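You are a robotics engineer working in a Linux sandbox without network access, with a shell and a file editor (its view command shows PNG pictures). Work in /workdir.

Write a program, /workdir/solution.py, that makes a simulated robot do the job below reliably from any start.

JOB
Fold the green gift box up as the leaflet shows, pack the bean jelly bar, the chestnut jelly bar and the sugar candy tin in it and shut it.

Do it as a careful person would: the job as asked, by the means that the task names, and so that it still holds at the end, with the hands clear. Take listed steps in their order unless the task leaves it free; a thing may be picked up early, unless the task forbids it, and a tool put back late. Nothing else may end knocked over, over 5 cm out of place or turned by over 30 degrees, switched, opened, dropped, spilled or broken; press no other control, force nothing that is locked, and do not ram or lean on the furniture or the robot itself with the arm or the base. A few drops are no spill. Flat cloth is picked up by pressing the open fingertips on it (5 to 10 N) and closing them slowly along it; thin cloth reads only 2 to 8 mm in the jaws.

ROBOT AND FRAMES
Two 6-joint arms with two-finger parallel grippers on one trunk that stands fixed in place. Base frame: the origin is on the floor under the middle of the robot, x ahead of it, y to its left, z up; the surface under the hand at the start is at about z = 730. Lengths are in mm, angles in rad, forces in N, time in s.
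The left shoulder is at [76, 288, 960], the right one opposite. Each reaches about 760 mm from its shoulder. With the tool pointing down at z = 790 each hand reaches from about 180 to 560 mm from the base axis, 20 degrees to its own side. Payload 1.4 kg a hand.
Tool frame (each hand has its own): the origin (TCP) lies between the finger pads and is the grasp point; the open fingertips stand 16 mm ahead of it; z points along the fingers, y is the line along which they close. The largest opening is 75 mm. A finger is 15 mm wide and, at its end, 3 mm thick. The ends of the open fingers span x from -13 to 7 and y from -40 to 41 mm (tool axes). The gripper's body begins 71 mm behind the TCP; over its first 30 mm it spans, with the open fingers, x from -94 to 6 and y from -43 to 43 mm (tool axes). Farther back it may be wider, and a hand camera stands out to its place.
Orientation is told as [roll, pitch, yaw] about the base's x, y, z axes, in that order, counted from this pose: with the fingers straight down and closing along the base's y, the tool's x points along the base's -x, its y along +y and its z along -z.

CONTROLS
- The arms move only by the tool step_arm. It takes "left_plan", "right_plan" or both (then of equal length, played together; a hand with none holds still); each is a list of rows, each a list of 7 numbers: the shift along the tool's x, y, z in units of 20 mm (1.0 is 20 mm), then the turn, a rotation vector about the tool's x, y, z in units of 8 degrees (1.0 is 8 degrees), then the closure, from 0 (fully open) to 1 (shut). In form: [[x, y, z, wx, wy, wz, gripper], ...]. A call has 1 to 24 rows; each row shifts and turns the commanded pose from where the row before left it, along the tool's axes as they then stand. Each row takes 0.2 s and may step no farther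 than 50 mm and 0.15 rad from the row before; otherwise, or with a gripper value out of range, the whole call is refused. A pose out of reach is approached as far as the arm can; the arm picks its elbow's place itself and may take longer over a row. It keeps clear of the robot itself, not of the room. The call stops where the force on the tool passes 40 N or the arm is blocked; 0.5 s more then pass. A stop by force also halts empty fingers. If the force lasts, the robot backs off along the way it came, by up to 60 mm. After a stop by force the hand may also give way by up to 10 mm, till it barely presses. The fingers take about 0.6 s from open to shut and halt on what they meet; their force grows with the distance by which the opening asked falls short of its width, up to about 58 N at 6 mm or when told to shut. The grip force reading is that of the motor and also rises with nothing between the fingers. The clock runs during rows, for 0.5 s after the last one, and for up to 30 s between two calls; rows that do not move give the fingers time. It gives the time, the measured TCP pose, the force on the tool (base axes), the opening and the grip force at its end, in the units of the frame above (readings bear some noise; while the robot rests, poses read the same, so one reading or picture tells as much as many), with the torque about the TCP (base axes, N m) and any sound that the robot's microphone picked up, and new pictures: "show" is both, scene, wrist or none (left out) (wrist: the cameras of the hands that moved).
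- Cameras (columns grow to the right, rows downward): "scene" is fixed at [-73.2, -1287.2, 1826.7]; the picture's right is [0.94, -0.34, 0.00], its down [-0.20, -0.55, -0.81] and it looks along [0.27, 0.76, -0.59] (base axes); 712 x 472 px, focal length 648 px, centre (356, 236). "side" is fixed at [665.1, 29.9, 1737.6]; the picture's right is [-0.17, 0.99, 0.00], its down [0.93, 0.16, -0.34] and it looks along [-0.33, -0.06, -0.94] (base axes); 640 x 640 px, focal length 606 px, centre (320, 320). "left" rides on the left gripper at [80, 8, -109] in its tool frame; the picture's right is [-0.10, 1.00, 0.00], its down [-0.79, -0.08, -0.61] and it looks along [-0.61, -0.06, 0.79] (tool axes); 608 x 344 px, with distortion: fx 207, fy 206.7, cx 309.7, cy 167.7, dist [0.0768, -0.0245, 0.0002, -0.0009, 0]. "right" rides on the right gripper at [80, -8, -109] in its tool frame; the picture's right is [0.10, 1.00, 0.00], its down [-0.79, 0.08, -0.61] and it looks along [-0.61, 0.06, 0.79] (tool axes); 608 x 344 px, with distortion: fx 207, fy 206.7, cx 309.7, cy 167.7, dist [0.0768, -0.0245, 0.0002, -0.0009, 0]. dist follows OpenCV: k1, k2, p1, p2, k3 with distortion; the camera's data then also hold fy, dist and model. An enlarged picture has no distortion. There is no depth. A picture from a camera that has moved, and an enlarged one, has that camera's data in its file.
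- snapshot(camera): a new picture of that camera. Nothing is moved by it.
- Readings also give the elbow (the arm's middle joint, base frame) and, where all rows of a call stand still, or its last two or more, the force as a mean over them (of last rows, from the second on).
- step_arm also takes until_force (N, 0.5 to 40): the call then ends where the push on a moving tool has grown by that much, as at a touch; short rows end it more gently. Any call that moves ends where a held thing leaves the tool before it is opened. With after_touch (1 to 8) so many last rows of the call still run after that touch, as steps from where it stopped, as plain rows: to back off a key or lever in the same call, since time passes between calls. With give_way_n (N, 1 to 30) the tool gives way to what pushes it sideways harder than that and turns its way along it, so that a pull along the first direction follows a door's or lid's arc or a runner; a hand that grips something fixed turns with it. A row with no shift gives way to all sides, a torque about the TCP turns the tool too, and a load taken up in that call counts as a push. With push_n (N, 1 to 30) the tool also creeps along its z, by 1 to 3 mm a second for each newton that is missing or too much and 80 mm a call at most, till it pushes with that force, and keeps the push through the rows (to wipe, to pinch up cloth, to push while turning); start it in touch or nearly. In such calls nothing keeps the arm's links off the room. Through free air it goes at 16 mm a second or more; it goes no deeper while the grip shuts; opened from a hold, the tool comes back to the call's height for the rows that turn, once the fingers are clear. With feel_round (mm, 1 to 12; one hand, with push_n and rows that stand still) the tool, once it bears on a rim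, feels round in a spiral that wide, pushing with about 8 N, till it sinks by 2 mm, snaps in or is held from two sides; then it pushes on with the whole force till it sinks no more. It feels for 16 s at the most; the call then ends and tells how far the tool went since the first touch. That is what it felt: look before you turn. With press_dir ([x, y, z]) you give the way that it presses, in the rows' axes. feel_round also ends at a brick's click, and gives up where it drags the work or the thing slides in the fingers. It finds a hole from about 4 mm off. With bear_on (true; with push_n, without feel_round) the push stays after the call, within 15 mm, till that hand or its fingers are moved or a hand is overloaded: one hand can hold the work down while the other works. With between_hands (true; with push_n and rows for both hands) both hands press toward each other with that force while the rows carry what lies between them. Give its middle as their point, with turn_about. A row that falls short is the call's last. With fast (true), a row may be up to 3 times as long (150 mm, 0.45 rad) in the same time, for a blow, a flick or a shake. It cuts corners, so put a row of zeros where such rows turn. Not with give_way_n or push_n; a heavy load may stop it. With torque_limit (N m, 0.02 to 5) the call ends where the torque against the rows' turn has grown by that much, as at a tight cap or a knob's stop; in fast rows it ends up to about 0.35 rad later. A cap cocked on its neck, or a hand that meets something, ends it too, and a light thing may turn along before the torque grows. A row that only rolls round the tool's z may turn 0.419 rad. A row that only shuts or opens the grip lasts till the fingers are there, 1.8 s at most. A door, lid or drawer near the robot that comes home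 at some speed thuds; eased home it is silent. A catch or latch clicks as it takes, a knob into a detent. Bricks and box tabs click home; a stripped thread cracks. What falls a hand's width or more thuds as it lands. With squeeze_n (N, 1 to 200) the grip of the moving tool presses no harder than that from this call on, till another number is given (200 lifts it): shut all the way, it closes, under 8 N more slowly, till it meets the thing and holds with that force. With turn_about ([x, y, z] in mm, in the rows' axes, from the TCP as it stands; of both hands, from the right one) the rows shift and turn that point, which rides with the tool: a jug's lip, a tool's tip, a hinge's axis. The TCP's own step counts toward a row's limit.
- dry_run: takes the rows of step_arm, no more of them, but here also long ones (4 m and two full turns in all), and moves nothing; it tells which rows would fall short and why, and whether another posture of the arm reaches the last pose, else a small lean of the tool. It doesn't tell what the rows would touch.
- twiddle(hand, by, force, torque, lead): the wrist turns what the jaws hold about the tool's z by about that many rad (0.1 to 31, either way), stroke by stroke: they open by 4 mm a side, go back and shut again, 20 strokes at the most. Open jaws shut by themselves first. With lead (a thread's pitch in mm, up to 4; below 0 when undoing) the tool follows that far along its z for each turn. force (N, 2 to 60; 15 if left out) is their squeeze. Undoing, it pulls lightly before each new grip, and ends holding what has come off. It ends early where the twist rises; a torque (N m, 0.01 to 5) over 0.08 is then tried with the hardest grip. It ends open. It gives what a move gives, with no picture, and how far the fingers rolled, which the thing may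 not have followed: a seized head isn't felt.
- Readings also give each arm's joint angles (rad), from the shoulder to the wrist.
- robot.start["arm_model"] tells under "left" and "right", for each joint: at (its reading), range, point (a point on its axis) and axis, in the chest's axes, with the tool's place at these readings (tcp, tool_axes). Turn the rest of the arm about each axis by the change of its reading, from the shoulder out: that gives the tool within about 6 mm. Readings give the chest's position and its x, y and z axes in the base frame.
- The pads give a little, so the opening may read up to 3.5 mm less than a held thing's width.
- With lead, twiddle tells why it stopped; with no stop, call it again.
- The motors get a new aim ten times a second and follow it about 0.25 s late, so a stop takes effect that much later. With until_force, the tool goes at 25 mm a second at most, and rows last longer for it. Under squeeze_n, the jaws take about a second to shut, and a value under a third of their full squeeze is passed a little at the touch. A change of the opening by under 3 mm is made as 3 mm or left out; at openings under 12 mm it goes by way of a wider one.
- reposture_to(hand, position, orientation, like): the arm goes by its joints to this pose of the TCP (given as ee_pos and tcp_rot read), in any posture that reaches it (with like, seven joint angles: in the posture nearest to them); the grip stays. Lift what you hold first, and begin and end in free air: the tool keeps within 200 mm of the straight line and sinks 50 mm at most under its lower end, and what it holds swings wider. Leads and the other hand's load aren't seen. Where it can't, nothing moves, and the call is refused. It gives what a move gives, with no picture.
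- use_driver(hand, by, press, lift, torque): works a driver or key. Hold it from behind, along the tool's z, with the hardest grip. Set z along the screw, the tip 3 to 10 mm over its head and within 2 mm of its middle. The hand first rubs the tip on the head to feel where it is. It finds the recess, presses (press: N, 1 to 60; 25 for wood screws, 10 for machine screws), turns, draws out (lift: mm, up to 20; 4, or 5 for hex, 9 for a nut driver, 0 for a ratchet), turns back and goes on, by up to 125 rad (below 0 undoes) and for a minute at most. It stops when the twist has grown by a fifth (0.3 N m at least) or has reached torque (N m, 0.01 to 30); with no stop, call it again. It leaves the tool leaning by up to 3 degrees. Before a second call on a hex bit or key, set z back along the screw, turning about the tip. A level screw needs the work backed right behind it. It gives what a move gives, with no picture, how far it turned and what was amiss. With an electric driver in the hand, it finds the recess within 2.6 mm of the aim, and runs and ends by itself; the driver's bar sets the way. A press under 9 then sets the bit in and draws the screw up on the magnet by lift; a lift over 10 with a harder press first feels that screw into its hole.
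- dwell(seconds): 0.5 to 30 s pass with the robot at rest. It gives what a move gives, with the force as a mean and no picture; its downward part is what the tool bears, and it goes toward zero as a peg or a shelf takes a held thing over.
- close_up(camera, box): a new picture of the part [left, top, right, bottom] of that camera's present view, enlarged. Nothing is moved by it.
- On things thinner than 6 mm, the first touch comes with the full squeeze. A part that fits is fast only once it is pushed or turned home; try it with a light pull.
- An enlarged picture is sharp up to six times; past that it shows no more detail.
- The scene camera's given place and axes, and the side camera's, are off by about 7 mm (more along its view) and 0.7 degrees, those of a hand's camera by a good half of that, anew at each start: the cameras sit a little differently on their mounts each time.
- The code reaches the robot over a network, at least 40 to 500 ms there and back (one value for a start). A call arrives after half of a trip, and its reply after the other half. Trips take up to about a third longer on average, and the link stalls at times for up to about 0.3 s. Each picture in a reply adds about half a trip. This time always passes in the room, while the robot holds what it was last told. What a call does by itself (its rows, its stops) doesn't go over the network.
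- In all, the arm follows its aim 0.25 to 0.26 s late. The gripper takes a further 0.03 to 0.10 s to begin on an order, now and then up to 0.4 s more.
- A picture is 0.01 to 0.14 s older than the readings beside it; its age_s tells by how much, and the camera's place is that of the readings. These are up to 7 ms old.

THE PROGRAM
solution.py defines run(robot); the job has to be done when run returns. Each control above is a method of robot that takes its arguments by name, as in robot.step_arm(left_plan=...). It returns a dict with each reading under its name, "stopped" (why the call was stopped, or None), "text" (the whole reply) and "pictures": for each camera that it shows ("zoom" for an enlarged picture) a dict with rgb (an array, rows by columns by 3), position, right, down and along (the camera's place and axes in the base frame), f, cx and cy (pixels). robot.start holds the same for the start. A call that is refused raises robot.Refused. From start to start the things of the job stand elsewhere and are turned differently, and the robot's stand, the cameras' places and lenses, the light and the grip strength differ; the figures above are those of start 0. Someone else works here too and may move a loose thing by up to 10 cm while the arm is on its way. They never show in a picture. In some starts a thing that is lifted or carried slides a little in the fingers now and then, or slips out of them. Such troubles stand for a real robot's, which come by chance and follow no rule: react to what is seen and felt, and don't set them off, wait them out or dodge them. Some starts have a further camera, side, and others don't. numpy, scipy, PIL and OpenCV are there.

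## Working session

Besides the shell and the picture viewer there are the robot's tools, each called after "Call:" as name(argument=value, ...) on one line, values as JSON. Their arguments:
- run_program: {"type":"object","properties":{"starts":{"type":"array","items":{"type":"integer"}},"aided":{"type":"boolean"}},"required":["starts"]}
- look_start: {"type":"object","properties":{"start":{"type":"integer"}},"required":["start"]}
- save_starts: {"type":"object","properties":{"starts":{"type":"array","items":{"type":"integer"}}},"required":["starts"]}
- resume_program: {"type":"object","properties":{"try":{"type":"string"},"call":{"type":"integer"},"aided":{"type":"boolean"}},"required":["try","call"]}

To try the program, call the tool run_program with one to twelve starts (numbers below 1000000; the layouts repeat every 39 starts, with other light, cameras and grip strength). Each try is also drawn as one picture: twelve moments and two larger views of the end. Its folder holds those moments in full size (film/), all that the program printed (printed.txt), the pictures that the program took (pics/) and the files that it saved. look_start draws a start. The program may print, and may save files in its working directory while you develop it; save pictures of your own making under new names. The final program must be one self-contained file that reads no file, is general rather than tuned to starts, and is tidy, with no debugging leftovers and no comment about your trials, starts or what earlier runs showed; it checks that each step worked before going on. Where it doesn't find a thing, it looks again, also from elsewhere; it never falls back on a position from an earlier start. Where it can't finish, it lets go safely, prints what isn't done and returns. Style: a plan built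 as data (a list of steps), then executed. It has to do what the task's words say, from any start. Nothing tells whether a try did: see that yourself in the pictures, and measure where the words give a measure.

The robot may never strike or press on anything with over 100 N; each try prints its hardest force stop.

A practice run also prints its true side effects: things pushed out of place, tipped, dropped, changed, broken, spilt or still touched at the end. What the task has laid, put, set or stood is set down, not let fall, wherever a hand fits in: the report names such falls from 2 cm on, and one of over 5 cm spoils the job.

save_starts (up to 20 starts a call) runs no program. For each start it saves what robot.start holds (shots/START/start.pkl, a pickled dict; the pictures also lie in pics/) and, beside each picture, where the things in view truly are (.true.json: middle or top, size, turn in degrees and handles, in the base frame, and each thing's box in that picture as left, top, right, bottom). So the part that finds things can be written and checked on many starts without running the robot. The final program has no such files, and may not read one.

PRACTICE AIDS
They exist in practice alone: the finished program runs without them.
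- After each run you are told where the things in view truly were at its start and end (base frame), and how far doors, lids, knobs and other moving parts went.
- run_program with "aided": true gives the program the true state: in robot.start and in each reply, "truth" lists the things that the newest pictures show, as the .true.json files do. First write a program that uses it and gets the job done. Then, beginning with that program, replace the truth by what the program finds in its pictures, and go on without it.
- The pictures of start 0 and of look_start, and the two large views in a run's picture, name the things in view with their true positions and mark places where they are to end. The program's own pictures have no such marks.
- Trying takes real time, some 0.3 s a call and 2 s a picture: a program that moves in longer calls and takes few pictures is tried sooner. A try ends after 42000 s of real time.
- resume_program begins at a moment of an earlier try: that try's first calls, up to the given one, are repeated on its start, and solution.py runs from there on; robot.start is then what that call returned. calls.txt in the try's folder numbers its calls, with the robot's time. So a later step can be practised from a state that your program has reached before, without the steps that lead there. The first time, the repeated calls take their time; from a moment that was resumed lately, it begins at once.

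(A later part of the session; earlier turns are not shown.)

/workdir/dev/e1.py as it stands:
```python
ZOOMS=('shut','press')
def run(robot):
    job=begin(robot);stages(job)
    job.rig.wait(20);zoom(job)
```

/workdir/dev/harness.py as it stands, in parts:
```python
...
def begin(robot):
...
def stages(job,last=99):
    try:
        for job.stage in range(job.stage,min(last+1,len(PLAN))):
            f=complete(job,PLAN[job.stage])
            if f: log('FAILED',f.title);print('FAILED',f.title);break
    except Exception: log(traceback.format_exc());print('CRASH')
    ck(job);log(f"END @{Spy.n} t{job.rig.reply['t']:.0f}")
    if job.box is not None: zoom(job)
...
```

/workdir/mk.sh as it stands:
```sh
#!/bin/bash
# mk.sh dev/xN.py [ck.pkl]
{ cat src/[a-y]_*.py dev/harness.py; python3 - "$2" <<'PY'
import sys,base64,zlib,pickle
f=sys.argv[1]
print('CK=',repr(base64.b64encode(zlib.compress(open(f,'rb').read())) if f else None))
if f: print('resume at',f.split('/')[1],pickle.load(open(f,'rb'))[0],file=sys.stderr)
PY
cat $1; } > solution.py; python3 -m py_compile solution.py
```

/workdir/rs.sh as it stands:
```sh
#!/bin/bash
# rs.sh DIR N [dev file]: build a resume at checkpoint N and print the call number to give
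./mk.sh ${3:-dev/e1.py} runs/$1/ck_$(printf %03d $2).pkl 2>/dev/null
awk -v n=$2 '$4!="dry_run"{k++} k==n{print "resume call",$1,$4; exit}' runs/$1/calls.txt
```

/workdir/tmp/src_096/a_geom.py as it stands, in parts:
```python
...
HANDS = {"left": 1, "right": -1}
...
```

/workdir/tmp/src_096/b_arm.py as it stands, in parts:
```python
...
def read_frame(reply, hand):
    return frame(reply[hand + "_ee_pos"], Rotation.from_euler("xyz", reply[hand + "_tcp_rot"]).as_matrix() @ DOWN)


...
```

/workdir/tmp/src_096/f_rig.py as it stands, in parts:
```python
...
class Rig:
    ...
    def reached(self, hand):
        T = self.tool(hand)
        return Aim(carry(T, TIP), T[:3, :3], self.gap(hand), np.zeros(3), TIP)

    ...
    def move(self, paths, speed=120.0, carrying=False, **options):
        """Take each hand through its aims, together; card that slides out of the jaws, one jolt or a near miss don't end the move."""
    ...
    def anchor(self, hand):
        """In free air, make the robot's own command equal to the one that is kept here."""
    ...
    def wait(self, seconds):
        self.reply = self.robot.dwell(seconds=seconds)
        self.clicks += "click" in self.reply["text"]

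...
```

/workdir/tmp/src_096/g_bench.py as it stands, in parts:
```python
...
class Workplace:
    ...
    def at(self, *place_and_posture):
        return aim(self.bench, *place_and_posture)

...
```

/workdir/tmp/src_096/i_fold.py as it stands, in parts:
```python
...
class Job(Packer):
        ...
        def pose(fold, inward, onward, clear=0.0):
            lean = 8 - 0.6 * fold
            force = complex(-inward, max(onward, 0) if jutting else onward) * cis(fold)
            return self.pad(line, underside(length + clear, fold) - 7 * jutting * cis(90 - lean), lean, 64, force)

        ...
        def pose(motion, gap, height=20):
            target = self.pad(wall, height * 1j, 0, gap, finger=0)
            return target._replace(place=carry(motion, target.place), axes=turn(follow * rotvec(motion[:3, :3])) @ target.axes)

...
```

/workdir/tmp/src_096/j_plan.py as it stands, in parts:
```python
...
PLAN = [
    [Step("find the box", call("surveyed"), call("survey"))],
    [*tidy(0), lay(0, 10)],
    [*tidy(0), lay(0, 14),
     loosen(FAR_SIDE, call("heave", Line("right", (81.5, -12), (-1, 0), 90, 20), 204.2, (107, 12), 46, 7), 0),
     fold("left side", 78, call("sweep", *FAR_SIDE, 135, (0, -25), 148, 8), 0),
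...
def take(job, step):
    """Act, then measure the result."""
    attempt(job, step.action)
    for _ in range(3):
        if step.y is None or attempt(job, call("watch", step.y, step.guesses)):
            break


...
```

Call:
run_program(starts=[24,25,26,27,28])

```text
start 24: the program ran to its end; ended at 1349 s after 599 calls; force stops 0; side effects: none; picture: runs/098_start24/film.png
truly, at the start (base frame, mm): green gift box middle [492.0, 61.0, 731.0], turned 42.0 degrees; bean jelly bar middle [388.0, 368.0, 739.0], turned 79.0 degrees; green gift box inside top [491.0, 62.0, 733.0], turned 42.0 degrees; chestnut jelly bar middle [500.0, 297.0, 739.0], turned -39.0 degrees; sugar candy tin middle [327.0, -129.0, 739.0], turned 47.0 degrees; green gift box lid flap middle [341.0, 227.0, 731.0], turned to 0.0 degrees (shut 90.0, open 0.0); green gift box lid middle [388.0, 175.0, 731.0], turned to -0.0 degrees (shut 90.0, open 0.0); green gift box left side middle [416.0, -8.0, 731.0], turned to 0.0 degrees (shut 90.0, open 0.0); green gift box right lid wing middle [455.0, 238.0, 731.0], turned to 0.0 degrees (shut 90.0, open 0.0); green gift box left back ear middle [363.0, 51.0, 731.0], turned to 0.0 degrees (shut 90.0, open 0.0); green gift box left lid wing middle [319.0, 115.0, 731.0], turned to 0.0 degrees (shut 90.0, open 0.0); green gift box left front ear middle [471.0, -68.0, 731.0], turned to -0.0 degrees (shut 90.0, open 0.0); green gift box back wall middle [438.0, 120.0, 731.0], turned to -0.0 degrees (shut 90.0, open 0.0); green gift box right back ear middle [514.0, 188.0, 731.0], turned to 0.0 degrees (shut 90.0, open 0.0); green gift box front wall middle [546.0, 2.0, 731.0], turned to -0.0 degrees (shut 90.0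, open 0.0); green gift box wall top middle [562.0, -16.0, 731.0], turned to -0.0 degrees (shut 90.0, open 0.0)
truly, at the end (base frame, mm): green gift box middle [423.0, 99.0, 731.0], turned 167.0 degrees; bean jelly bar middle [440.0, 73.0, 742.0], turned -13.0 degrees; green gift box inside top [423.0, 98.0, 733.0], turned 167.0 degrees; sugar candy tin middle [383.0, 107.0, 742.0], turned 26.0 degrees; green gift box right front ear middle [381.0, 166.0, 752.0], turned to 89.5 degrees (shut 90.0, open 0.0); green gift box wall top middle [435.0, 154.0, 772.0], turned to 93.2 degrees (shut 90.0, open 0.0); green gift box front wall middle [436.0, 157.0, 752.0], turned to 89.3 degrees (shut 90.0, open 0.0); green gift box lid flap middle [434.0, 146.0, 756.0], turned to 86.1 degrees (shut 90.0, open 0.0); green gift box inner wall middle [435.0, 150.0, 752.0], turned to 85.8 degrees (shut 90.0, open 0.0); green gift box right side middle [344.0, 117.0, 752.0], turned to 89.6 degrees (shut 90.0, open 0.0); green gift box right lid wing middle [348.0, 111.0, 757.0], turned to 93.7 degrees (shut 90.0, open 0.0); green gift box lid middle [422.0, 92.0, 772.0], turned to 93.2 degrees (shut 90.0, open 0.0); green gift box left front ear middle [490.0, 142.0, 752.0], turned to 89.5 degrees (shut 90.0, open 0.0); green gift box right back ear middle [354.0, 57.0, 752.0], turned to 89.3 degrees (shut 90.0, open 0.0); green gift box left lid wing middle [496.0, 78.0, 758.0], turned to 96.6 degrees (shut 90.0, open 0.0); green gift box back wall middle [410.0, 41.0, 752.0], turned to 86.9 degrees (shut 90.0, open 0.0)
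truly, parts that move: green gift box lid flap turns from 90 (shut) to 0 (open) degrees: 0 at the start, 0 to 114 on the way, 86.1 at the end; green gift box lid turns from 90 (shut) to 0 (open) degrees: -0 at the start, -2.1 to 93.4 on the way, 93.2 at the end; green gift box left side turns from 90 (shut) to 0 (open) degrees: 0 at the start, 0 to 142.1 on the way, 89.6 at the end; green gift box right lid wing turns from 90 (shut) to 0 (open) degrees: 0 at the start, 0 to 158.5 on the way, 93.7 at the end; green gift box left back ear turns from 90 (shut) to 0 (open) degrees: 0 at the start, -17.4 to 154.4 on the way, 89.3 at the end; green gift box left lid wing turns from 90 (shut) to 0 (open) degrees: 0 at the start, 0 to 163.2 on the way, 96.6 at the end; green gift box left front ear turns from 90 (shut) to 0 (open) degrees: -0 at the start, -17.4 to 148.6 on the way, 89.5 at the end; green gift box back wall turns from 90 (shut) to 0 (open) degrees: -0 at the start, -2.1 to 90.8 on the way, 86.9 at the end
The box is folded, packed and shut.

start 25: the program ran to its end; ended at 1524 s after 619 calls; force stops 0; side effects: none; picture: runs/098_start25/film.png
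truly, at the start (base frame, mm): green gift box middle [384.0, -130.0, 731.0], turned 72.0 degrees; bean jelly bar middle [527.0, 154.0, 739.0], turned -83.0 degrees; green gift box inside top [382.0, -130.0, 733.0], turned 72.0 degrees; chestnut jelly bar middle [420.0, 243.0, 739.0], turned -75.0 degrees; sugar candy tin middle [333.0, -324.0, 739.0], turned -143.0 degrees; green gift box right lid wing middle [263.0, 5.0, 731.0], turned to 0.0 degrees (shut 90.0, open 0.0); green gift box left side middle [353.0, -228.0, 731.0], turned to 0.0 degrees (shut 90.0, open 0.0); green gift box left back ear middle [278.0, -203.0, 731.0], turned to 0.0 degrees (shut 90.0, open 0.0); green gift box right back ear middle [340.0, -9.0, 731.0], turned to 0.0 degrees (shut 90.0, open 0.0); green gift box left front ear middle [430.0, -252.0, 731.0], turned to -0.0 degrees (shut 90.0, open 0.0); green gift box lid middle [237.0, -83.0, 731.0], turned to -0.0 degrees (shut 90.0, open 0.0); green gift box back wall middle [308.0, -106.0, 731.0], turned to -0.0 degrees (shut 90.0, open 0.0); green gift box left lid wing middle [207.0, -170.0, 731.0], turned to 0.0 degrees (shut 90.0, open 0.0); green gift box lid flap middle [170.0, -62.0, 731.0], turned to -0.0 degrees (shut 90.0, open 0.0); green gift box right side middle [415.0, -33.0, 731.0], turned to 0.0 degrees (shut 90.0, open 0.0); green gift box front wall middle [460.0, -155.0, 731.0], turned to -0.0 degrees (shut 90.0, open 0.0)
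truly, at the end (base frame, mm): green gift box middle [428.0, 95.0, 731.0], turned 168.0 degrees; bean jelly bar middle [449.0, 68.0, 742.0], turned -12.0 degrees; green gift box inside top [428.0, 94.0, 733.0], turned 168.0 degrees; chestnut jelly bar middle [459.0, 106.0, 742.0], turned -12.0 degrees; sugar candy tin middle [390.0, 99.0, 742.0], turned -158.0 degrees; green gift box wall top middle [440.0, 150.0, 773.0], turned to 89.7 degrees (shut 90.0, open 0.0); green gift box front wall middle [440.0, 154.0, 752.0], turned to 89.3 degrees (shut 90.0, open 0.0); green gift box lid flap middle [438.0, 142.0, 756.0], turned to 86.2 degrees (shut 90.0, open 0.0); green gift box inner wall middle [439.0, 147.0, 752.0], turned to 89.4 degrees (shut 90.0, open 0.0); green gift box right lid wing middle [353.0, 107.0, 758.0], turned to 93.5 degrees (shut 90.0, open 0.0); green gift box right side middle [348.0, 112.0, 752.0], turned to 89.9 degrees (shut 90.0, open 0.0); green gift box lid middle [427.0, 88.0, 772.0], turned to 93.1 degrees (shut 90.0, open 0.0); green gift box left front ear middle [495.0, 139.0, 752.0], turned to 89.5 degrees (shut 90.0, open 0.0); green gift box right back ear middle [360.0, 53.0, 752.0], turned to 89.3 degrees (shut 90.0, open 0.0); green gift box left lid wing middle [501.0, 75.0, 758.0], turned to 95.3 degrees (shut 90.0, open 0.0); green gift box back wall middle [416.0, 37.0, 752.0], turned to 86.9 degrees (shut 90.0, open 0.0)
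truly, parts that move: green gift box right lid wing turns from 90 (shut) to 0 (open) degrees: 0 at the start, 0 to 157 on the way, 93.5 at the end; green gift box left side turns from 90 (shut) to 0 (open) degrees: 0 at the start, 0 to 139.7 on the way, 89.1 at the end; green gift box left back ear turns from 90 (shut) to 0 (open) degrees: 0 at the start, -11.4 to 156.5 on the way, 89.3 at the end; green gift box right back ear turns from 90 (shut) to 0 (open) degrees: 0 at the start, -20.8 to 154 on the way, 89.3 at the end; green gift box left front ear turns from 90 (shut) to 0 (open) degrees: -0 at the start, -11.4 to 154.9 on the way, 89.5 at the end; green gift box lid turns from 90 (shut) to 0 (open) degrees: -0 at the start, -2.3 to 93.1 on the way, 93.1 at the end; green gift box back wall turns from 90 (shut) to 0 (open) degrees: -0 at the start, -0.2 to 90.7 on the way, 86.9 at the end; green gift box left lid wing turns from 90 (shut) to 0 (open) degrees: 0 at the start, 0 to 159.8 on the way, 95.3 at the end
The box is folded, packed and shut.

start 26: the program ran to its end; ended at 1305 s after 572 calls; force stops 0; side effects: none; picture: runs/098_start26/film.png
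truly, at the start (base frame, mm): green gift box middle [379.0, -25.0, 731.0], turned -77.0 degrees; bean jelly bar middle [550.0, 304.0, 739.0], turned -96.0 degrees; green gift box inside top [380.0, -25.0, 733.0], turned -77.0 degrees; chestnut jelly bar middle [386.0, 225.0, 739.0], turned -26.0 degrees; sugar candy tin middle [331.0, -210.0, 739.0], turned 53.0 degrees; green gift box wall top middle [278.0, -48.0, 731.0], turned to -0.0 degrees (shut 90.0, open 0.0); green gift box inner wall middle [255.0, -53.0, 731.0], turned to 0.0 degrees (shut 90.0, open 0.0); green gift box front wall middle [301.0, -43.0, 731.0], turned to -0.0 degrees (shut 90.0, open 0.0); green gift box left front ear middle [277.0, 56.0, 731.0], turned to -0.0 degrees (shut 90.0, open 0.0); green gift box left side middle [356.0, 74.0, 731.0], turned to 0.0 degrees (shut 90.0, open 0.0); green gift box right front ear middle [322.0, -143.0, 731.0], turned to -0.0 degrees (shut 90.0, open 0.0); green gift box right side middle [401.0, -125.0, 731.0], turned to 0.0 degrees (shut 90.0, open 0.0); green gift box left back ear middle [433.0, 92.0, 731.0], turned to 0.0 degrees (shut 90.0, open 0.0); green gift box back wall middle [457.0, -7.0, 731.0], turned to -0.0 degrees (shut 90.0, open 0.0); green gift box right back ear middle [478.0, -107.0, 731.0], turned to 0.0 degrees (shut 90.0, open 0.0); green gift box left lid wing middle [511.0, 99.0, 731.0], turned to 0.0 degrees (shut 90.0, open 0.0)
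truly, at the end (base frame, mm): green gift box middle [418.0, 92.0, 731.0], turned 167.0 degrees; bean jelly bar middle [436.0, 64.0, 742.0], turned 166.0 degrees; green gift box inside top [417.0, 91.0, 733.0], turned 167.0 degrees; chestnut jelly bar middle [449.0, 104.0, 742.0], turned -13.0 degrees; sugar candy tin middle [380.0, 98.0, 742.0], turned 126.0 degrees; green gift box right front ear middle [375.0, 159.0, 752.0], turned to 89.5 degrees (shut 90.0, open 0.0); green gift box wall top middle [430.0, 147.0, 773.0], turned to 86.2 degrees (shut 90.0, open 0.0); green gift box front wall middle [431.0, 150.0, 752.0], turned to 89.3 degrees (shut 90.0, open 0.0); green gift box lid flap middle [428.0, 139.0, 756.0], turned to 86.2 degrees (shut 90.0, open 0.0); green gift box inner wall middle [429.0, 143.0, 753.0], turned to 92.8 degrees (shut 90.0, open 0.0); green gift box right lid wing middle [342.0, 105.0, 758.0], turned to 92.6 degrees (shut 90.0, open 0.0); green gift box right side middle [338.0, 110.0, 752.0], turned to 89.7 degrees (shut 90.0, open 0.0); green gift box lid middle [416.0, 85.0, 772.0], turned to 93.1 degrees (shut 90.0, open 0.0); green gift box left front ear middle [485.0, 135.0, 752.0], turned to 89.5 degrees (shut 90.0, open 0.0); green gift box right back ear middle [348.0, 51.0, 752.0], turned to 89.3 degrees (shut 90.0, open 0.0); green gift box left lid wing middle [491.0, 71.0, 758.0], turned to 91.4 degrees (shut 90.0, open 0.0)
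truly, parts that move: green gift box wall top turns from 90 (shut) to 0 (open) degrees: -0 at the start, -0 to 96.9 on the way, 86.2 at the end; green gift box inner wall turns from 90 (shut) to 0 (open) degrees: 0 at the start, 0 to 101.6 on the way, 92.8 at the end; green gift box front wall turns from 90 (shut) to 0 (open) degrees: -0 at the start, -0 to 90.6 on the way, 89.3 at the end; green gift box left front ear turns from 90 (shut) to 0 (open) degrees: -0 at the start, -13.8 to 151.2 on the way, 89.5 at the end; green gift box left side turns from 90 (shut) to 0 (open) degrees: 0 at the start, 0 to 140.8 on the way, 89 at the end; green gift box right front ear turns from 90 (shut) to 0 (open) degrees: -0 at the start, -22.1 to 148.1 on the way, 89.5 at the end; green gift box right side turns from 90 (shut) to 0 (open) degrees: 0 at the start, -0.1 to 143.8 on the way, 89.7 at the end; green gift box left back ear turns from 90 (shut) to 0 (open) degrees: 0 at the start, -13.7 to 157.4 on the way, 89.3 at the end
The box is folded, packed and shut.

start 27: the program ran to its end; ended at 1401 s after 573 calls; force stops 1, the hardest at 40 N; side effects: none; picture: runs/098_start27/film.png
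truly, at the start (base frame, mm): green gift box middle [383.0, -83.0, 731.0], turned -83.0 degrees; bean jelly bar middle [546.0, 117.0, 739.0], turned -9.0 degrees; green gift box inside top [385.0, -83.0, 733.0], turned -83.0 degrees; chestnut jelly bar middle [325.0, 104.0, 739.0], turned -141.0 degrees; sugar candy tin middle [445.0, -276.0, 739.0], turned -30.0 degrees; green gift box right front ear middle [314.0, -194.0, 731.0], turned to -0.0 degrees (shut 90.0, open 0.0); green gift box right side middle [395.0, -184.0, 731.0], turned to 0.0 degrees (shut 90.0, open 0.0); green gift box front wall middle [304.0, -92.0, 731.0], turned to -0.0 degrees (shut 90.0, open 0.0); green gift box wall top middle [280.0, -95.0, 731.0], turned to -0.0 degrees (shut 90.0, open 0.0); green gift box inner wall middle [257.0, -98.0, 731.0], turned to -0.0 degrees (shut 90.0, open 0.0); green gift box right back ear middle [473.0, -175.0, 731.0], turned to 0.0 degrees (shut 90.0, open 0.0); green gift box back wall middle [462.0, -73.0, 731.0], turned to -0.0 degrees (shut 90.0, open 0.0); green gift box left front ear middle [290.0, 9.0, 731.0], turned to -0.0 degrees (shut 90.0, open 0.0); green gift box left side middle [371.0, 19.0, 731.0], turned to 0.0 degrees (shut 90.0, open 0.0); green gift box left back ear middle [449.0, 28.0, 731.0], turned to 0.0 degrees (shut 90.0, open 0.0); green gift box right lid wing middle [549.0, -155.0, 731.0], turned to 0.0 degrees (shut 90.0, open 0.0)
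truly, at the end (base frame, mm): green gift box middle [385.0, 73.0, 732.0], turned -166.0 degrees; bean jelly bar middle [518.0, 354.0, 739.0], turned 0.0 degrees; green gift box inside top [385.0, 71.0, 733.0], turned -166.0 degrees; chestnut jelly bar middle [327.0, 324.0, 739.0], turned 180.0 degrees; sugar candy tin middle [421.0, 332.0, 739.0], turned -49.0 degrees; green gift box wall top middle [364.0, 155.0, 767.0], turned to 24.8 degrees (shut 90.0, open 0.0); green gift box inner wall middle [368.0, 137.0, 777.0], turned to 84.2 degrees (shut 90.0, open 0.0); green gift box front wall middle [367.0, 142.0, 748.0], turned to 52.2 degrees (shut 90.0, open 0.0); green gift box left front ear middle [426.0, 142.0, 754.0], turned to 87.9 degrees (shut 90.0, open 0.0); green gift box right front ear middle [315.0, 115.0, 753.0], turned to 85.2 degrees (shut 90.0, open 0.0); green gift box lid flap middle [439.0, -145.0, 732.0], turned to 0.7 degrees (shut 90.0, open 0.0); green gift box right lid wing middle [334.0, -102.0, 732.0], turned to 1.2 degrees (shut 90.0, open 0.0); green gift box left side middle [465.0, 93.0, 752.0], turned to 85.2 degrees (shut 90.0, open 0.0); green gift box right side middle [305.0, 52.0, 752.0], turned to 87.6 degrees (shut 90.0, open 0.0); green gift box lid middle [422.0, -77.0, 732.0], turned to 0.1 degrees (shut 90.0, open 0.0); green gift box left back ear middle [456.0, 33.0, 754.0], turned to 90.6 degrees (shut 90.0, open 0.0)
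truly, parts that move: green gift box right front ear turns from 90 (shut) to 0 (open) degrees: -0 at the start, -27.7 to 143.8 on the way, 85.2 at the end; green gift box right side turns from 90 (shut) to 0 (open) degrees: 0 at the start, 0 to 145.8 on the way, 87.6 at the end; green gift box front wall turns from 90 (shut) to 0 (open) degrees: -0 at the start, -0.1 to 90.7 on the way, 52.2 at the end; green gift box wall top turns from 90 (shut) to 0 (open) degrees: -0 at the start, -1.6 to 93.3 on the way, 24.8 at the end; green gift box inner wall turns from 90 (shut) to 0 (open) degrees: -0 at the start, -0 to 140.3 on the way, 84.2 at the end; green gift box right back ear turns from 90 (shut) to 0 (open) degrees: 0 at the start, -27.7 to 158.4 on the way, 92.4 at the end; green gift box back wall turns from 90 (shut) to 0 (open) degrees: -0 at the start, -1 to 14.8 on the way, -0 at the end; green gift box left front ear turns from 90 (shut) to 0 (open) degrees: -0 at the start, -18.1 to 154.2 on the way, 87.9 at the end
Not done: could not roll the front wall in, nor do what follows.

start 28: the program ran to its end; ended at 1183 s after 523 calls; force stops 0; side effects: none; picture: runs/098_start28/film.png
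truly, at the start (base frame, mm): green gift box middle [476.0, -178.0, 731.0], turned 93.0 degrees; bean jelly bar middle [437.0, 179.0, 739.0], turned 176.0 degrees; green gift box inside top [474.0, -178.0, 733.0], turned 93.0 degrees; chestnut jelly bar middle [495.0, 107.0, 739.0], turned 47.0 degrees; sugar candy tin middle [615.0, -341.0, 739.0], turned 81.0 degrees; green gift box lid middle [322.0, -186.0, 731.0], turned to -0.0 degrees (shut 90.0, open 0.0); green gift box left lid wing middle [324.0, -278.0, 731.0], turned to 0.0 degrees (shut 90.0, open 0.0); green gift box back wall middle [396.0, -183.0, 731.0], turned to -0.0 degrees (shut 90.0, open 0.0); green gift box lid flap middle [252.0, -190.0, 731.0], turned to -0.0 degrees (shut 90.0, open 0.0); green gift box left back ear middle [402.0, -284.0, 731.0], turned to 0.0 degrees (shut 90.0, open 0.0); green gift box right lid wing middle [314.0, -95.0, 731.0], turned to 0.0 degrees (shut 90.0, open 0.0); green gift box right back ear middle [391.0, -81.0, 731.0], turned to 0.0 degrees (shut 90.0, open 0.0); green gift box left side middle [481.0, -280.0, 731.0], turned to 0.0 degrees (shut 90.0, open 0.0); green gift box right side middle [470.0, -76.0, 731.0], turned to 0.0 degrees (shut 90.0, open 0.0); green gift box front wall middle [555.0, -174.0, 731.0], turned to -0.0 degrees (shut 90.0, open 0.0); green gift box left front ear middle [562.0, -276.0, 731.0], turned to -0.0 degrees (shut 90.0, open 0.0)
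truly, at the end (base frame, mm): green gift box middle [425.0, 87.0, 731.0], turned 166.0 degrees; bean jelly bar middle [441.0, 56.0, 742.0], turned 166.0 degrees; green gift box inside top [425.0, 85.0, 733.0], turned 166.0 degrees; chestnut jelly bar middle [457.0, 96.0, 742.0], turned -14.0 degrees; sugar candy tin middle [383.0, 92.0, 742.0], turned 84.0 degrees; green gift box right front ear middle [384.0, 154.0, 752.0], turned to 89.5 degrees (shut 90.0, open 0.0); green gift box wall top middle [438.0, 141.0, 773.0], turned to 83.6 degrees (shut 90.0, open 0.0); green gift box front wall middle [439.0, 145.0, 752.0], turned to 89.3 degrees (shut 90.0, open 0.0); green gift box lid flap middle [436.0, 133.0, 757.0], turned to 86.5 degrees (shut 90.0, open 0.0); green gift box inner wall middle [437.0, 138.0, 753.0], turned to 95.4 degrees (shut 90.0, open 0.0); green gift box right lid wing middle [351.0, 100.0, 758.0], turned to 96.2 degrees (shut 90.0, open 0.0); green gift box right side middle [346.0, 106.0, 752.0], turned to 89.7 degrees (shut 90.0, open 0.0); green gift box lid middle [423.0, 80.0, 773.0], turned to 92.8 degrees (shut 90.0, open 0.0); green gift box left front ear middle [493.0, 128.0, 752.0], turned to 89.5 degrees (shut 90.0, open 0.0); green gift box right back ear middle [355.0, 46.0, 752.0], turned to 89.3 degrees (shut 90.0, open 0.0); green gift box left lid wing middle [498.0, 65.0, 758.0], turned to 93.6 degrees (shut 90.0, open 0.0)
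truly, parts that move: green gift box lid turns from 90 (shut) to 0 (open) degrees: -0 at the start, -1.6 to 92.8 on the way, 92.8 at the end; green gift box left lid wing turns from 90 (shut) to 0 (open) degrees: 0 at the start, 0 to 158.8 on the way, 93.6 at the end; green gift box back wall turns from 90 (shut) to 0 (open) degrees: -0 at the start, -0.4 to 90.6 on the way, 86.9 at the end; green gift box lid flap turns from 90 (shut) to 0 (open) degrees: -0 at the start, -0 to 112.6 on the way, 86.5 at the end; green gift box left back ear turns from 90 (shut) to 0 (open) degrees: 0 at the start, -11.6 to 156.7 on the way, 89.3 at the end; green gift box right lid wing turns from 90 (shut) to 0 (open) degrees: 0 at the start, -2.2 to 163 on the way, 96.2 at the end; green gift box right back ear turns from 90 (shut) to 0 (open) degrees: 0 at the start, -18.5 to 154.4 on the way, 89.3 at the end; green gift box left side turns from 90 (shut) to 0 (open) degrees: 0 at the start, 0 to 139.8 on the way, 89 at the end
The box is folded, packed and shut.
```

```bash
cd /workdir && for d in runs/098_*; do echo $d $(cat $d/printed.txt | cut -c1-200); done
```

```text
runs/098_start24 The box is folded, packed and shut.
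runs/098_start25 The box is folded, packed and shut.
runs/098_start26 The box is folded, packed and shut.
runs/098_start27 Not done: could not roll the front wall in, nor do what follows.
runs/098_start28 The box is folded, packed and shut.
```

```bash
cd /workdir; ls runs/098_start27 runs/098_start27/film; ls runs/098_start27/pics | wc -l; head -3 runs/098_start27/calls.txt | cut -c1-200; grep -nE 'stop|click|dwell' runs/098_start27/calls.txt | cut -c1-140 | tail -22
```

```text
runs/098_start27:
calls.txt
film
film.png
pics
printed.txt
solution.py

runs/098_start27/film:
00_0s.png
01_45s.png
02_99s.png
03_145s.png
04_207s.png
05_330s.png
06_462s.png
07_711s.png
08_834s.png
09_978s.png
10_1207s.png
11_1401s.png
132
1 0.2 s dry_run
2 2.9 s step_arm
3 3.8 s reposture_to
153:153 312.4 s dwell
166:166 339.5 s dwell
168:168 345.2 s dwell
170:170 350.2 s dwell
199:199 414.7 s dwell
213:213 452.3 s dwell
227:227 487.4 s dwell
241:241 522.9 s dwell
255:255 559.0 s dwell
268:268 585.1 s dwell
270:270 589.7 s dwell
272:272 593.7 s dwell
359:359 823.4 s dwell
361:361 827.2 s dwell
424:424 997.4 s dwell
426:426 1000.9 s dwell
495:495 1196.1 s dwell
497:497 1199.5 s dwell
563:563 1384.8 s dwell
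565:565 1388.2 s dwell
```

View /workdir/runs/098_start27/film.png

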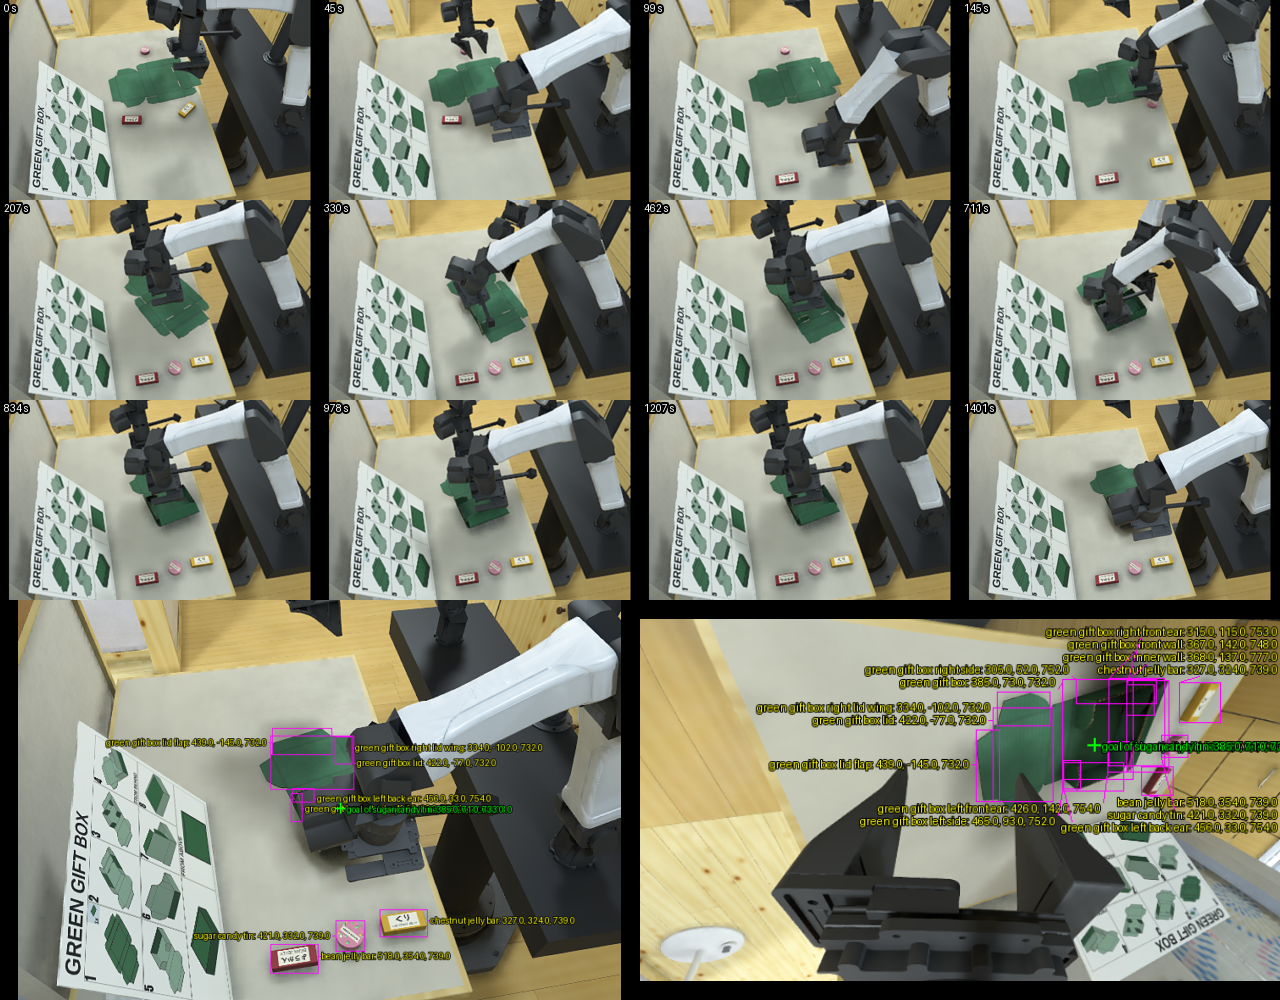

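```bash
cd /workdir && awk '$2>600 && $2<1000{printf "%s:%.0f%s ", $1,$2,substr($4,1,3)} END{print ""}' runs/098_start27/calls.txt | sed 's/ste//g'; ls runs/098_start27/pics | grep png | tail -24 | tr '\n' ' '
```

```text
276:604 277:604sna 278:605sna 279:606dry 280:606dry 281:610 282:612 283:614 284:617 285:619 286:622 287:625 288:625dry 289:629 290:629sna 291:630sna 292:632dry 293:633dry 294:635 295:638 296:640 297:645 298:649 299:652 300:656 301:658 302:661 303:661dry 304:665 305:666rep 306:670 307:675 308:680 309:684 310:688 311:693 312:698 313:702 314:702dry 315:706 316:706dry 317:711 318:712 319:714 320:717 321:720 322:722 323:725 324:727 325:730 326:732 327:736 328:738 329:740 330:742 331:745 332:748 333:750 334:752 335:755 336:757 337:760 338:762 339:766 340:771 341:775 342:779 343:784 344:788 345:792 346:796 347:799 348:799dry 349:803 350:804rep 351:804sna 352:804sna 353:809dry 354:812 355:812dry 356:816 357:818 358:822 359:823dwe 360:826 361:827dwe 362:830 363:830dry 364:834 365:834sna 366:834sna 367:836dry 368:836dry 369:839 370:841 371:844 372:847 373:850 374:853 375:856 376:856dry 377:860 378:865 379:874 380:878 381:883 382:888 383:893 384:897 385:902 386:902dry 387:905 388:906dry 389:911 390:912 391:914 392:917 393:920 394:922 395:925 396:927 397:929 398:932 399:934 400:937 401:939 402:942 403:945 404:947 405:950 406:952 407:955 408:958 409:960 410:962 411:967 412:972 413:974 414:974dry 415:978 416:978sna 417:979sna 418:983dry 419:986 420:986dry 421:990 422:992 423:996 424:997dwe 425:1000 
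288_left.png 289_right.png 303_left.png 304_right.png 321_left.png 322_right.png 335_left.png 336_right.png 401_left.png 402_right.png 415_left.png 417_right.png 470_left.png 471_right.png 484_left.png 485_right.png 544_left.png 545_right.png 558_left.png 559_right.png 615_left.png 616_right.png 629_left.png 630_right.png 
```

```bash
cd /workdir && python3 - <<'E'
import cv2,numpy as np
d='runs/098_start27/pics/'
ims=[cv2.resize(cv2.imread(d+f)[20:230,150:480],None,fx=1.5,fy=1.5,interpolation=cv2.INTER_CUBIC) for f in ('335_left.png','401_left.png','415_left.png','336_right.png','402_right.png','417_right.png')]
cv2.imwrite('tmp/a.png',np.clip(np.vstack([np.hstack(ims[:3]),np.hstack(ims[3:])])*1.4,0,255).astype(np.uint8))
E
cat > dev/e2.py <<'E'
ZOOMS=('roll','seat')
def run(robot):
    job=begin(robot);stages(job,4)
E
./mk.sh dev/e2.py
```

```text
(no output)
```

View /workdir/tmp/a.png

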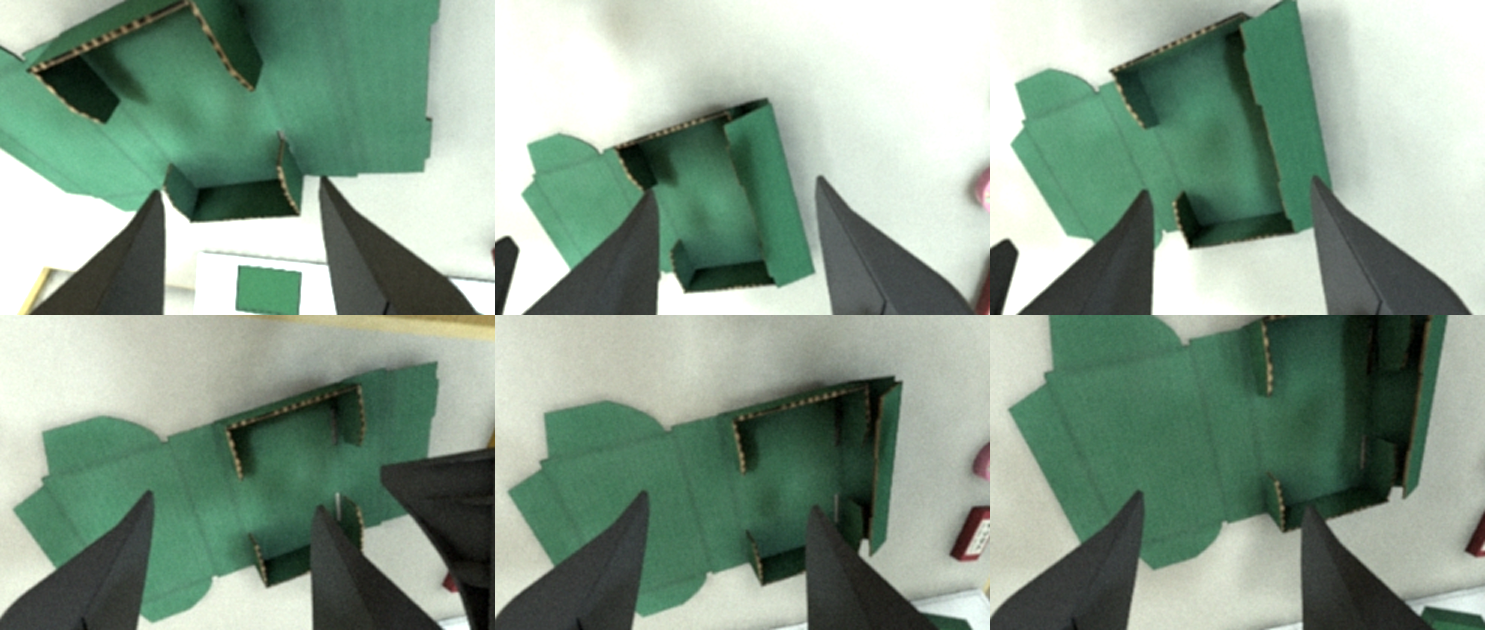

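Call:
run_program(starts=[27], aided=true)

```text
start 27: the program ran to its end; ended at 724 s after 343 calls; force stops 0; side effects: none; picture: runs/099_start27/film.png
truly, at the start (base frame, mm): green gift box middle [383.0, -83.0, 731.0], turned -83.0 degrees; bean jelly bar middle [546.0, 117.0, 739.0], turned -9.0 degrees; green gift box inside top [385.0, -83.0, 733.0], turned -83.0 degrees; chestnut jelly bar middle [325.0, 104.0, 739.0], turned -141.0 degrees; sugar candy tin middle [445.0, -276.0, 739.0], turned -30.0 degrees; green gift box right front ear middle [314.0, -194.0, 731.0], turned to -0.0 degrees (shut 90.0, open 0.0); green gift box right side middle [395.0, -184.0, 731.0], turned to 0.0 degrees (shut 90.0, open 0.0); green gift box front wall middle [304.0, -92.0, 731.0], turned to -0.0 degrees (shut 90.0, open 0.0); green gift box wall top middle [280.0, -95.0, 731.0], turned to -0.0 degrees (shut 90.0, open 0.0); green gift box inner wall middle [257.0, -98.0, 731.0], turned to -0.0 degrees (shut 90.0, open 0.0); green gift box right back ear middle [473.0, -175.0, 731.0], turned to 0.0 degrees (shut 90.0, open 0.0); green gift box back wall middle [462.0, -73.0, 731.0], turned to -0.0 degrees (shut 90.0, open 0.0); green gift box left front ear middle [290.0, 9.0, 731.0], turned to -0.0 degrees (shut 90.0, open 0.0); green gift box left side middle [371.0, 19.0, 731.0], turned to 0.0 degrees (shut 90.0, open 0.0); green gift box left back ear middle [449.0, 28.0, 731.0], turned to 0.0 degrees (shut 90.0, open 0.0); green gift box right lid wing middle [549.0, -155.0, 731.0], turned to 0.0 degrees (shut 90.0, open 0.0)
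truly, at the end (base frame, mm): green gift box middle [392.0, 69.0, 732.0], turned -164.0 degrees; bean jelly bar middle [511.0, 362.0, 739.0], turned 0.0 degrees; green gift box inside top [392.0, 67.0, 733.0], turned -164.0 degrees; chestnut jelly bar middle [328.0, 324.0, 739.0], turned 179.0 degrees; sugar candy tin middle [421.0, 332.0, 739.0], turned -41.0 degrees; green gift box wall top middle [376.0, 123.0, 773.0], turned to 82.7 degrees (shut 90.0, open 0.0); green gift box front wall middle [375.0, 126.0, 752.0], turned to 89.3 degrees (shut 90.0, open 0.0); green gift box inner wall middle [377.0, 119.0, 753.0], turned to 96.2 degrees (shut 90.0, open 0.0); green gift box right back ear middle [351.0, 0.0, 752.0], turned to 92.1 degrees (shut 90.0, open 0.0); green gift box left front ear middle [430.0, 138.0, 753.0], turned to 89.6 degrees (shut 90.0, open 0.0); green gift box right front ear middle [322.0, 107.0, 752.0], turned to 89.5 degrees (shut 90.0, open 0.0); green gift box left back ear middle [464.0, 33.0, 752.0], turned to 92.4 degrees (shut 90.0, open 0.0); green gift box back wall middle [414.0, -8.0, 732.0], turned to 1.2 degrees (shut 90.0, open 0.0); green gift box lid middle [435.0, -79.0, 733.0], turned to -0.8 degrees (shut 90.0, open 0.0); green gift box right side middle [313.0, 46.0, 752.0], turned to 88.9 degrees (shut 90.0, open 0.0); green gift box left side middle [471.0, 92.0, 752.0], turned to 88.6 degrees (shut 90.0, open 0.0)
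truly, parts that move: green gift box right front ear turns from 90 (shut) to 0 (open) degrees: -0 at the start, -29.2 to 145.9 on the way, 89.5 at the end; green gift box right side turns from 90 (shut) to 0 (open) degrees: 0 at the start, 0 to 146.7 on the way, 88.9 at the end; green gift box front wall turns from 90 (shut) to 0 (open) degrees: -0 at the start, -0 to 90 on the way, 89.3 at the end; green gift box wall top turns from 90 (shut) to 0 (open) degrees: -0 at the start, -0 to 93.1 on the way, 82.7 at the end; green gift box inner wall turns from 90 (shut) to 0 (open) degrees: -0 at the start, -0 to 110.2 on the way, 96.2 at the end; green gift box right back ear turns from 90 (shut) to 0 (open) degrees: 0 at the start, -29.2 to 156.3 on the way, 92.1 at the end; green gift box back wall turns from 90 (shut) to 0 (open) degrees: -0 at the start, -0 to 16 on the way, 1.2 at the end; green gift box left front ear turns from 90 (shut) to 0 (open) degrees: -0 at the start, -18.8 to 152.3 on the way, 89.6 at the end
```

```bash
cd /workdir && awk '/^> roll/{p=1} p' runs/099_start27/log.txt | sed -E 's/ (R|L)(BE)[0-9]+//g; s/ \| r at.*//; s/zoom [0-9]+ //; s/\.0//g; s/\. +/ /g' | cut -c1-130 | head -48
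```

```text
> roll the front wall in @243 t632
       245 l at [-155 -1 1.] aim [-155 -0 4.] f[0 0 0.] F[ 0 -0 0.] g0
  ([393, 75, 732], -75, 0) RFE86 RS88 FW10 LFE89 LS85
       248 r at [46 -5 2.] aim [45 -0 3.] f[ -0 0 -13.] F[ 1 -0 15.] g0
  ([393, 75, 731], -75, 0) RFE86 RS88 FW10 LFE89 LS85
       251 l at [-28 1 36.] aim [-26 -0 46.] f[-0 0 -7.] F[1 1 4.] g40
  ([394, 75, 731], -75, 0) RFE89 RS89 FW88 WT93 IW12 LFE92 LS89
       253 l at [-50 0 65.] aim [-49 -0 69.] f[0 0 0.] F[ 0 1 -1.] g29
  ([394, 75, 731], -75, 0) RFE88 RS88 FW72 WT62 IW4 LFE89 LS85
   !! 255 stopped in row 23 (left hand): the held thing left the tool; the commanded pose is now the measured one
       256 l at [-37 2 6.] aim [-37 -0 9.] f[-0 0 -2.] F[ 2 1 -1.] g25
  ([394, 75, 731], -75, 0) RFE89 RS89 FW88 WT80 IW78 LFE89 LS88
       258 r at [49 -7 12.] aim [45 -0 17.] f[0 0 0.] F[-0 2 -1.] g0
  ([394, 75, 732], -75, 0) RFE89 RS89 FW88 WT80 IW78 LFE89 LS88
       262 l at [-38 0 9.] aim [-40 -0 9.] f[0 0 0.] F[-1 0 0.] g26
  ([388, 76, 731], -75, 0) RFE90 RS89 FW89 WT71 IW104 LFE90 LS88
       264 l at [-50 45 14.] aim [-53 45 14.] f[0 0 0.] F[ 0 -1 1.] g9
  ([391, 70, 732], -75, 0) RFE90 RS89 FW90 WT70 IW110 LFE90 LS88
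       267 r at [-55 -62 57.] aim [-56 -62 58.] f[0 0 0.] F[-0 -0 1.] g0
  ([391, 71, 732], -75, 0) RFE90 RS89 FW90 WT70 IW110 LFE90 LS88
       269 l at [-51 45 14.] aim [-53 45 14.] f[0 0 0.] F[-0 -1 -1.] g9
  ([391, 71, 732], -75, 0) RFE90 RS89 FW90 WT70 IW110 LFE90 LS88
       271 r at [-55 -63 45.] aim [-56 -62 46.] f[ -0 0 -13.] F[-0 -1 16.] g0
  ([391, 71, 732], -75, 0) RFE90 RS89 FW90 WT70 IW110 LFE90 LS88
       273 l at [-52 46 13.] aim [-53 45 14.] f[ -0 0 -10.] F[ 2 -1 10.] g9
  ([391, 71, 732], -75, 0) RFE90 RS89 FW90 WT70 IW110 LFE90 LS88
   !! 275 heard: click, click
       275 l at [-38 46 16.] aim [-40 45 14.] f[0 0 0.] F[ 1 -0 1.] g26
  ([392, 71, 731], -75, 0) RFE90 RS89 FW90 WT80 IW98 LFE90 LS88
       277 l at [-51 44 56.] aim [-52 45 55.] f[0 0 0.] F[-1 1 -1.] g0
  ([392, 71, 732], -74, 0) RFE90 RS89 FW89 WT80 IW98 LFE90 LS88
       279 l at [-54 43 41.] aim [-52 45 45.] f[ -0 0 -22.] F[ 1 2 24.] g0
  ([392, 69, 732], -74, 0) RFE90 RS89 FW89 WT82 IW97 LFE90 LS88
       282 l at [-51 45 58.] aim [-52 45 60.] f[0 0 0.] F[-0 0 -1.] g0
  ([392, 69, 732], -74, 0) RFE90 RS89 FW89 WT83 IW96 LFE90 LS89
  look 287 608/140 [395 72.] -74 d[3 3.]0 t0 FW89 WT47(83) IW48(96) LS89 LFE89 RS89 RFE84(90)
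END @287 t721
  ([392, 69, 732], -74, 0) RFE90 RS89 FW89 WT83 IW96 LFE90 LS89
```

```bash
cd /workdir; cat > dev/e9.py <<'E'
ZOOMS=('roll',)
def run(robot):
    job=begin(robot);rig=job.rig;rig.wait(0.5)
    for h,a in rig.arms.items(): a.command=read_frame(rig.reply,h);a.adrift=True;rig.anchor(h)
    rig.aims={h:rig.reached(h) for h in HANDS}
    _c=job.clasp
    def clasp(hand,pinch,wide):
        for k in range(2):
            job.move(20,left=[pinch]*8);job.move(20,left=[wide]);log('grip',rig.reply['left_grip_force'])
    job.clasp=clasp
    job.seat=lambda *a:None
    take(job,PLAN[4][-2]._replace(y=None))
E
./rs.sh 092_start121 316 dev/e9.py; cat > z.sh <<'E'
#!/bin/bash
sed -E 's/ (R|L)(BE|S)[0-9]+//g; s/ \| r at.*//; s/zoom [0-9]+ \(.*\)/ /; s/\.0//g; s/\. +/ /g; s/the commanded pose.*//; s/ +/ /g' ${1:-$(ls -d runs/* | tail -1)}/log.txt | awk '/^ (FW|WT|IW|LF|RF)/{printf " =>%s", $0; next} {printf "\n%s", $0}' | cut -c1-170
E
chmod +x z.sh
```

```text
resume call 380 snapshot
```

Call:
resume_program(try="092_start121", call=380, aided=true)

```text
start 121: the program crashed; ended at 836 s after 3 calls; force stops 0; side effects: none; picture: runs/100_start121/film.png
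truly, at the start (base frame, mm): green gift box middle [463.0, -90.0, 731.0], turned 168.0 degrees; bean jelly bar middle [300.0, 18.0, 739.0], turned 117.0 degrees; green gift box inside top [462.0, -92.0, 733.0], turned 168.0 degrees; chestnut jelly bar middle [417.0, 242.0, 739.0], turned -51.0 degrees; sugar candy tin middle [275.0, -147.0, 739.0], turned 42.0 degrees; green gift box right back ear middle [346.0, -146.0, 731.0], turned to 0.0 degrees (shut 90.0, open 0.0); green gift box right lid wing middle [340.0, -225.0, 731.0], turned to 0.0 degrees (shut 90.0, open 0.0); green gift box right side middle [363.0, -69.0, 731.0], turned to 0.0 degrees (shut 90.0, open 0.0); green gift box right front ear middle [380.0, 10.0, 731.0], turned to -0.0 degrees (shut 90.0, open 0.0); green gift box back wall middle [446.0, -168.0, 731.0], turned to -0.0 degrees (shut 90.0, open 0.0); green gift box lid middle [430.0, -241.0, 731.0], turned to -0.0 degrees (shut 90.0, open 0.0); green gift box inner wall middle [489.0, 34.0, 731.0], turned to 0.0 degrees (shut 90.0, open 0.0); green gift box wall top middle [484.0, 11.0, 731.0], turned to -0.0 degrees (shut 90.0, open 0.0); green gift box lid flap middle [416.0, -310.0, 731.0], turned to 0.0 degrees (shut 90.0, open 0.0); green gift box front wall middle [479.0, -12.0, 731.0], turned to -0.0 degrees (shut 90.0, open 0.0); green gift box left back ear middle [546.0, -189.0, 731.0], turned to 0.0 degrees (shut 90.0, open 0.0)
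truly, at the end (base frame, mm): green gift box middle [393.0, 78.0, 732.0], turned -166.0 degrees; bean jelly bar middle [303.0, 320.0, 739.0], turned 180.0 degrees; green gift box inside top [394.0, 76.0, 733.0], turned -166.0 degrees; chestnut jelly bar middle [415.0, 351.0, 739.0], turned 0.0 degrees; sugar candy tin middle [309.0, 391.0, 739.0], turned -20.0 degrees; green gift box inner wall middle [376.0, 144.0, 780.0], turned to 76.5 degrees (shut 90.0, open 0.0); green gift box wall top middle [372.0, 160.0, 767.0], turned to 23.5 degrees (shut 90.0, open 0.0); green gift box front wall middle [375.0, 147.0, 748.0], turned to 52.2 degrees (shut 90.0, open 0.0); green gift box left front ear middle [435.0, 147.0, 754.0], turned to 86.7 degrees (shut 90.0, open 0.0); green gift box right front ear middle [323.0, 119.0, 753.0], turned to 85.6 degrees (shut 90.0, open 0.0); green gift box lid middle [431.0, -72.0, 732.0], turned to 0.0 degrees (shut 90.0, open 0.0); green gift box right back ear middle [349.0, 10.0, 753.0], turned to 93.8 degrees (shut 90.0, open 0.0); green gift box back wall middle [413.0, 0.0, 732.0], turned to -0.0 degrees (shut 90.0, open 0.0); green gift box left side middle [474.0, 98.0, 752.0], turned to 85.0 degrees (shut 90.0, open 0.0); green gift box left back ear middle [465.0, 39.0, 754.0], turned to 91.2 degrees (shut 90.0, open 0.0); green gift box right side middle [313.0, 57.0, 752.0], turned to 86.5 degrees (shut 90.0, open 0.0)
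truly, parts that move: green gift box right back ear turns from 90 (shut) to 0 (open) degrees: 0 at the start, -23 to 160.2 on the way, 93.8 at the end; green gift box right lid wing turns from 90 (shut) to 0 (open) degrees: 0 at the start, 0 to 8.4 on the way, 1.4 at the end; green gift box right side turns from 90 (shut) to 0 (open) degrees: 0 at the start, 0 to 144.1 on the way, 86.5 at the end; green gift box right front ear turns from 90 (shut) to 0 (open) degrees: -0 at the start, -23.1 to 145.3 on the way, 85.6 at the end; green gift box back wall turns from 90 (shut) to 0 (open) degrees: -0 at the start, -0.6 to 14.3 on the way, -0 at the end; green gift box lid turns from 90 (shut) to 0 (open) degrees: -0 at the start, -0 to 0.5 on the way, 0 at the end; green gift box inner wall turns from 90 (shut) to 0 (open) degrees: 0 at the start, -0.2 to 126.5 on the way, 76.5 at the end; green gift box wall top turns from 90 (shut) to 0 (open) degrees: -0 at the start, -3.8 to 97 on the way, 23.5 at the end
Traceback (most recent call last):
  File "solution.py", line 2039, in run
    take(job,PLAN[4][-2]._replace(y=None))
    ~~~~^^^^^^^^^^^^^^^^^^^^^^^^^^^^^^^^^^
  File "solution.py", line 1992, in take
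    log(f"> {step.title} @{Spy.n} t{job.rig.reply['t']:.0f}");ck(job);ZOOM=step.title.startswith(ZOOMS)
                                                              ~~^^^^^
  File "solution.py", line 1999, in ck
    pickle.dump((Spy.n,rig,{k:v for k,v in job.__dict__.items() if k!='rig'}),open(f'ck_{Spy.n:03d}.pkl','wb'))
    ~~~~~~~~~~~^^^^^^^^^^^^^^^^^^^^^^^^^^^^^^^^^^^^^^^^^^^^^^^^^^^^^^^^^^^^^^^^^^^^^^^^^^^^^^^^^^^^^^^^^^^^^^^^
AttributeError: Can't get local object 'run.<locals>.clasp'
```

```bash
cd /workdir && ./z.sh
```

```text
> roll the front wall in @319 t836
```

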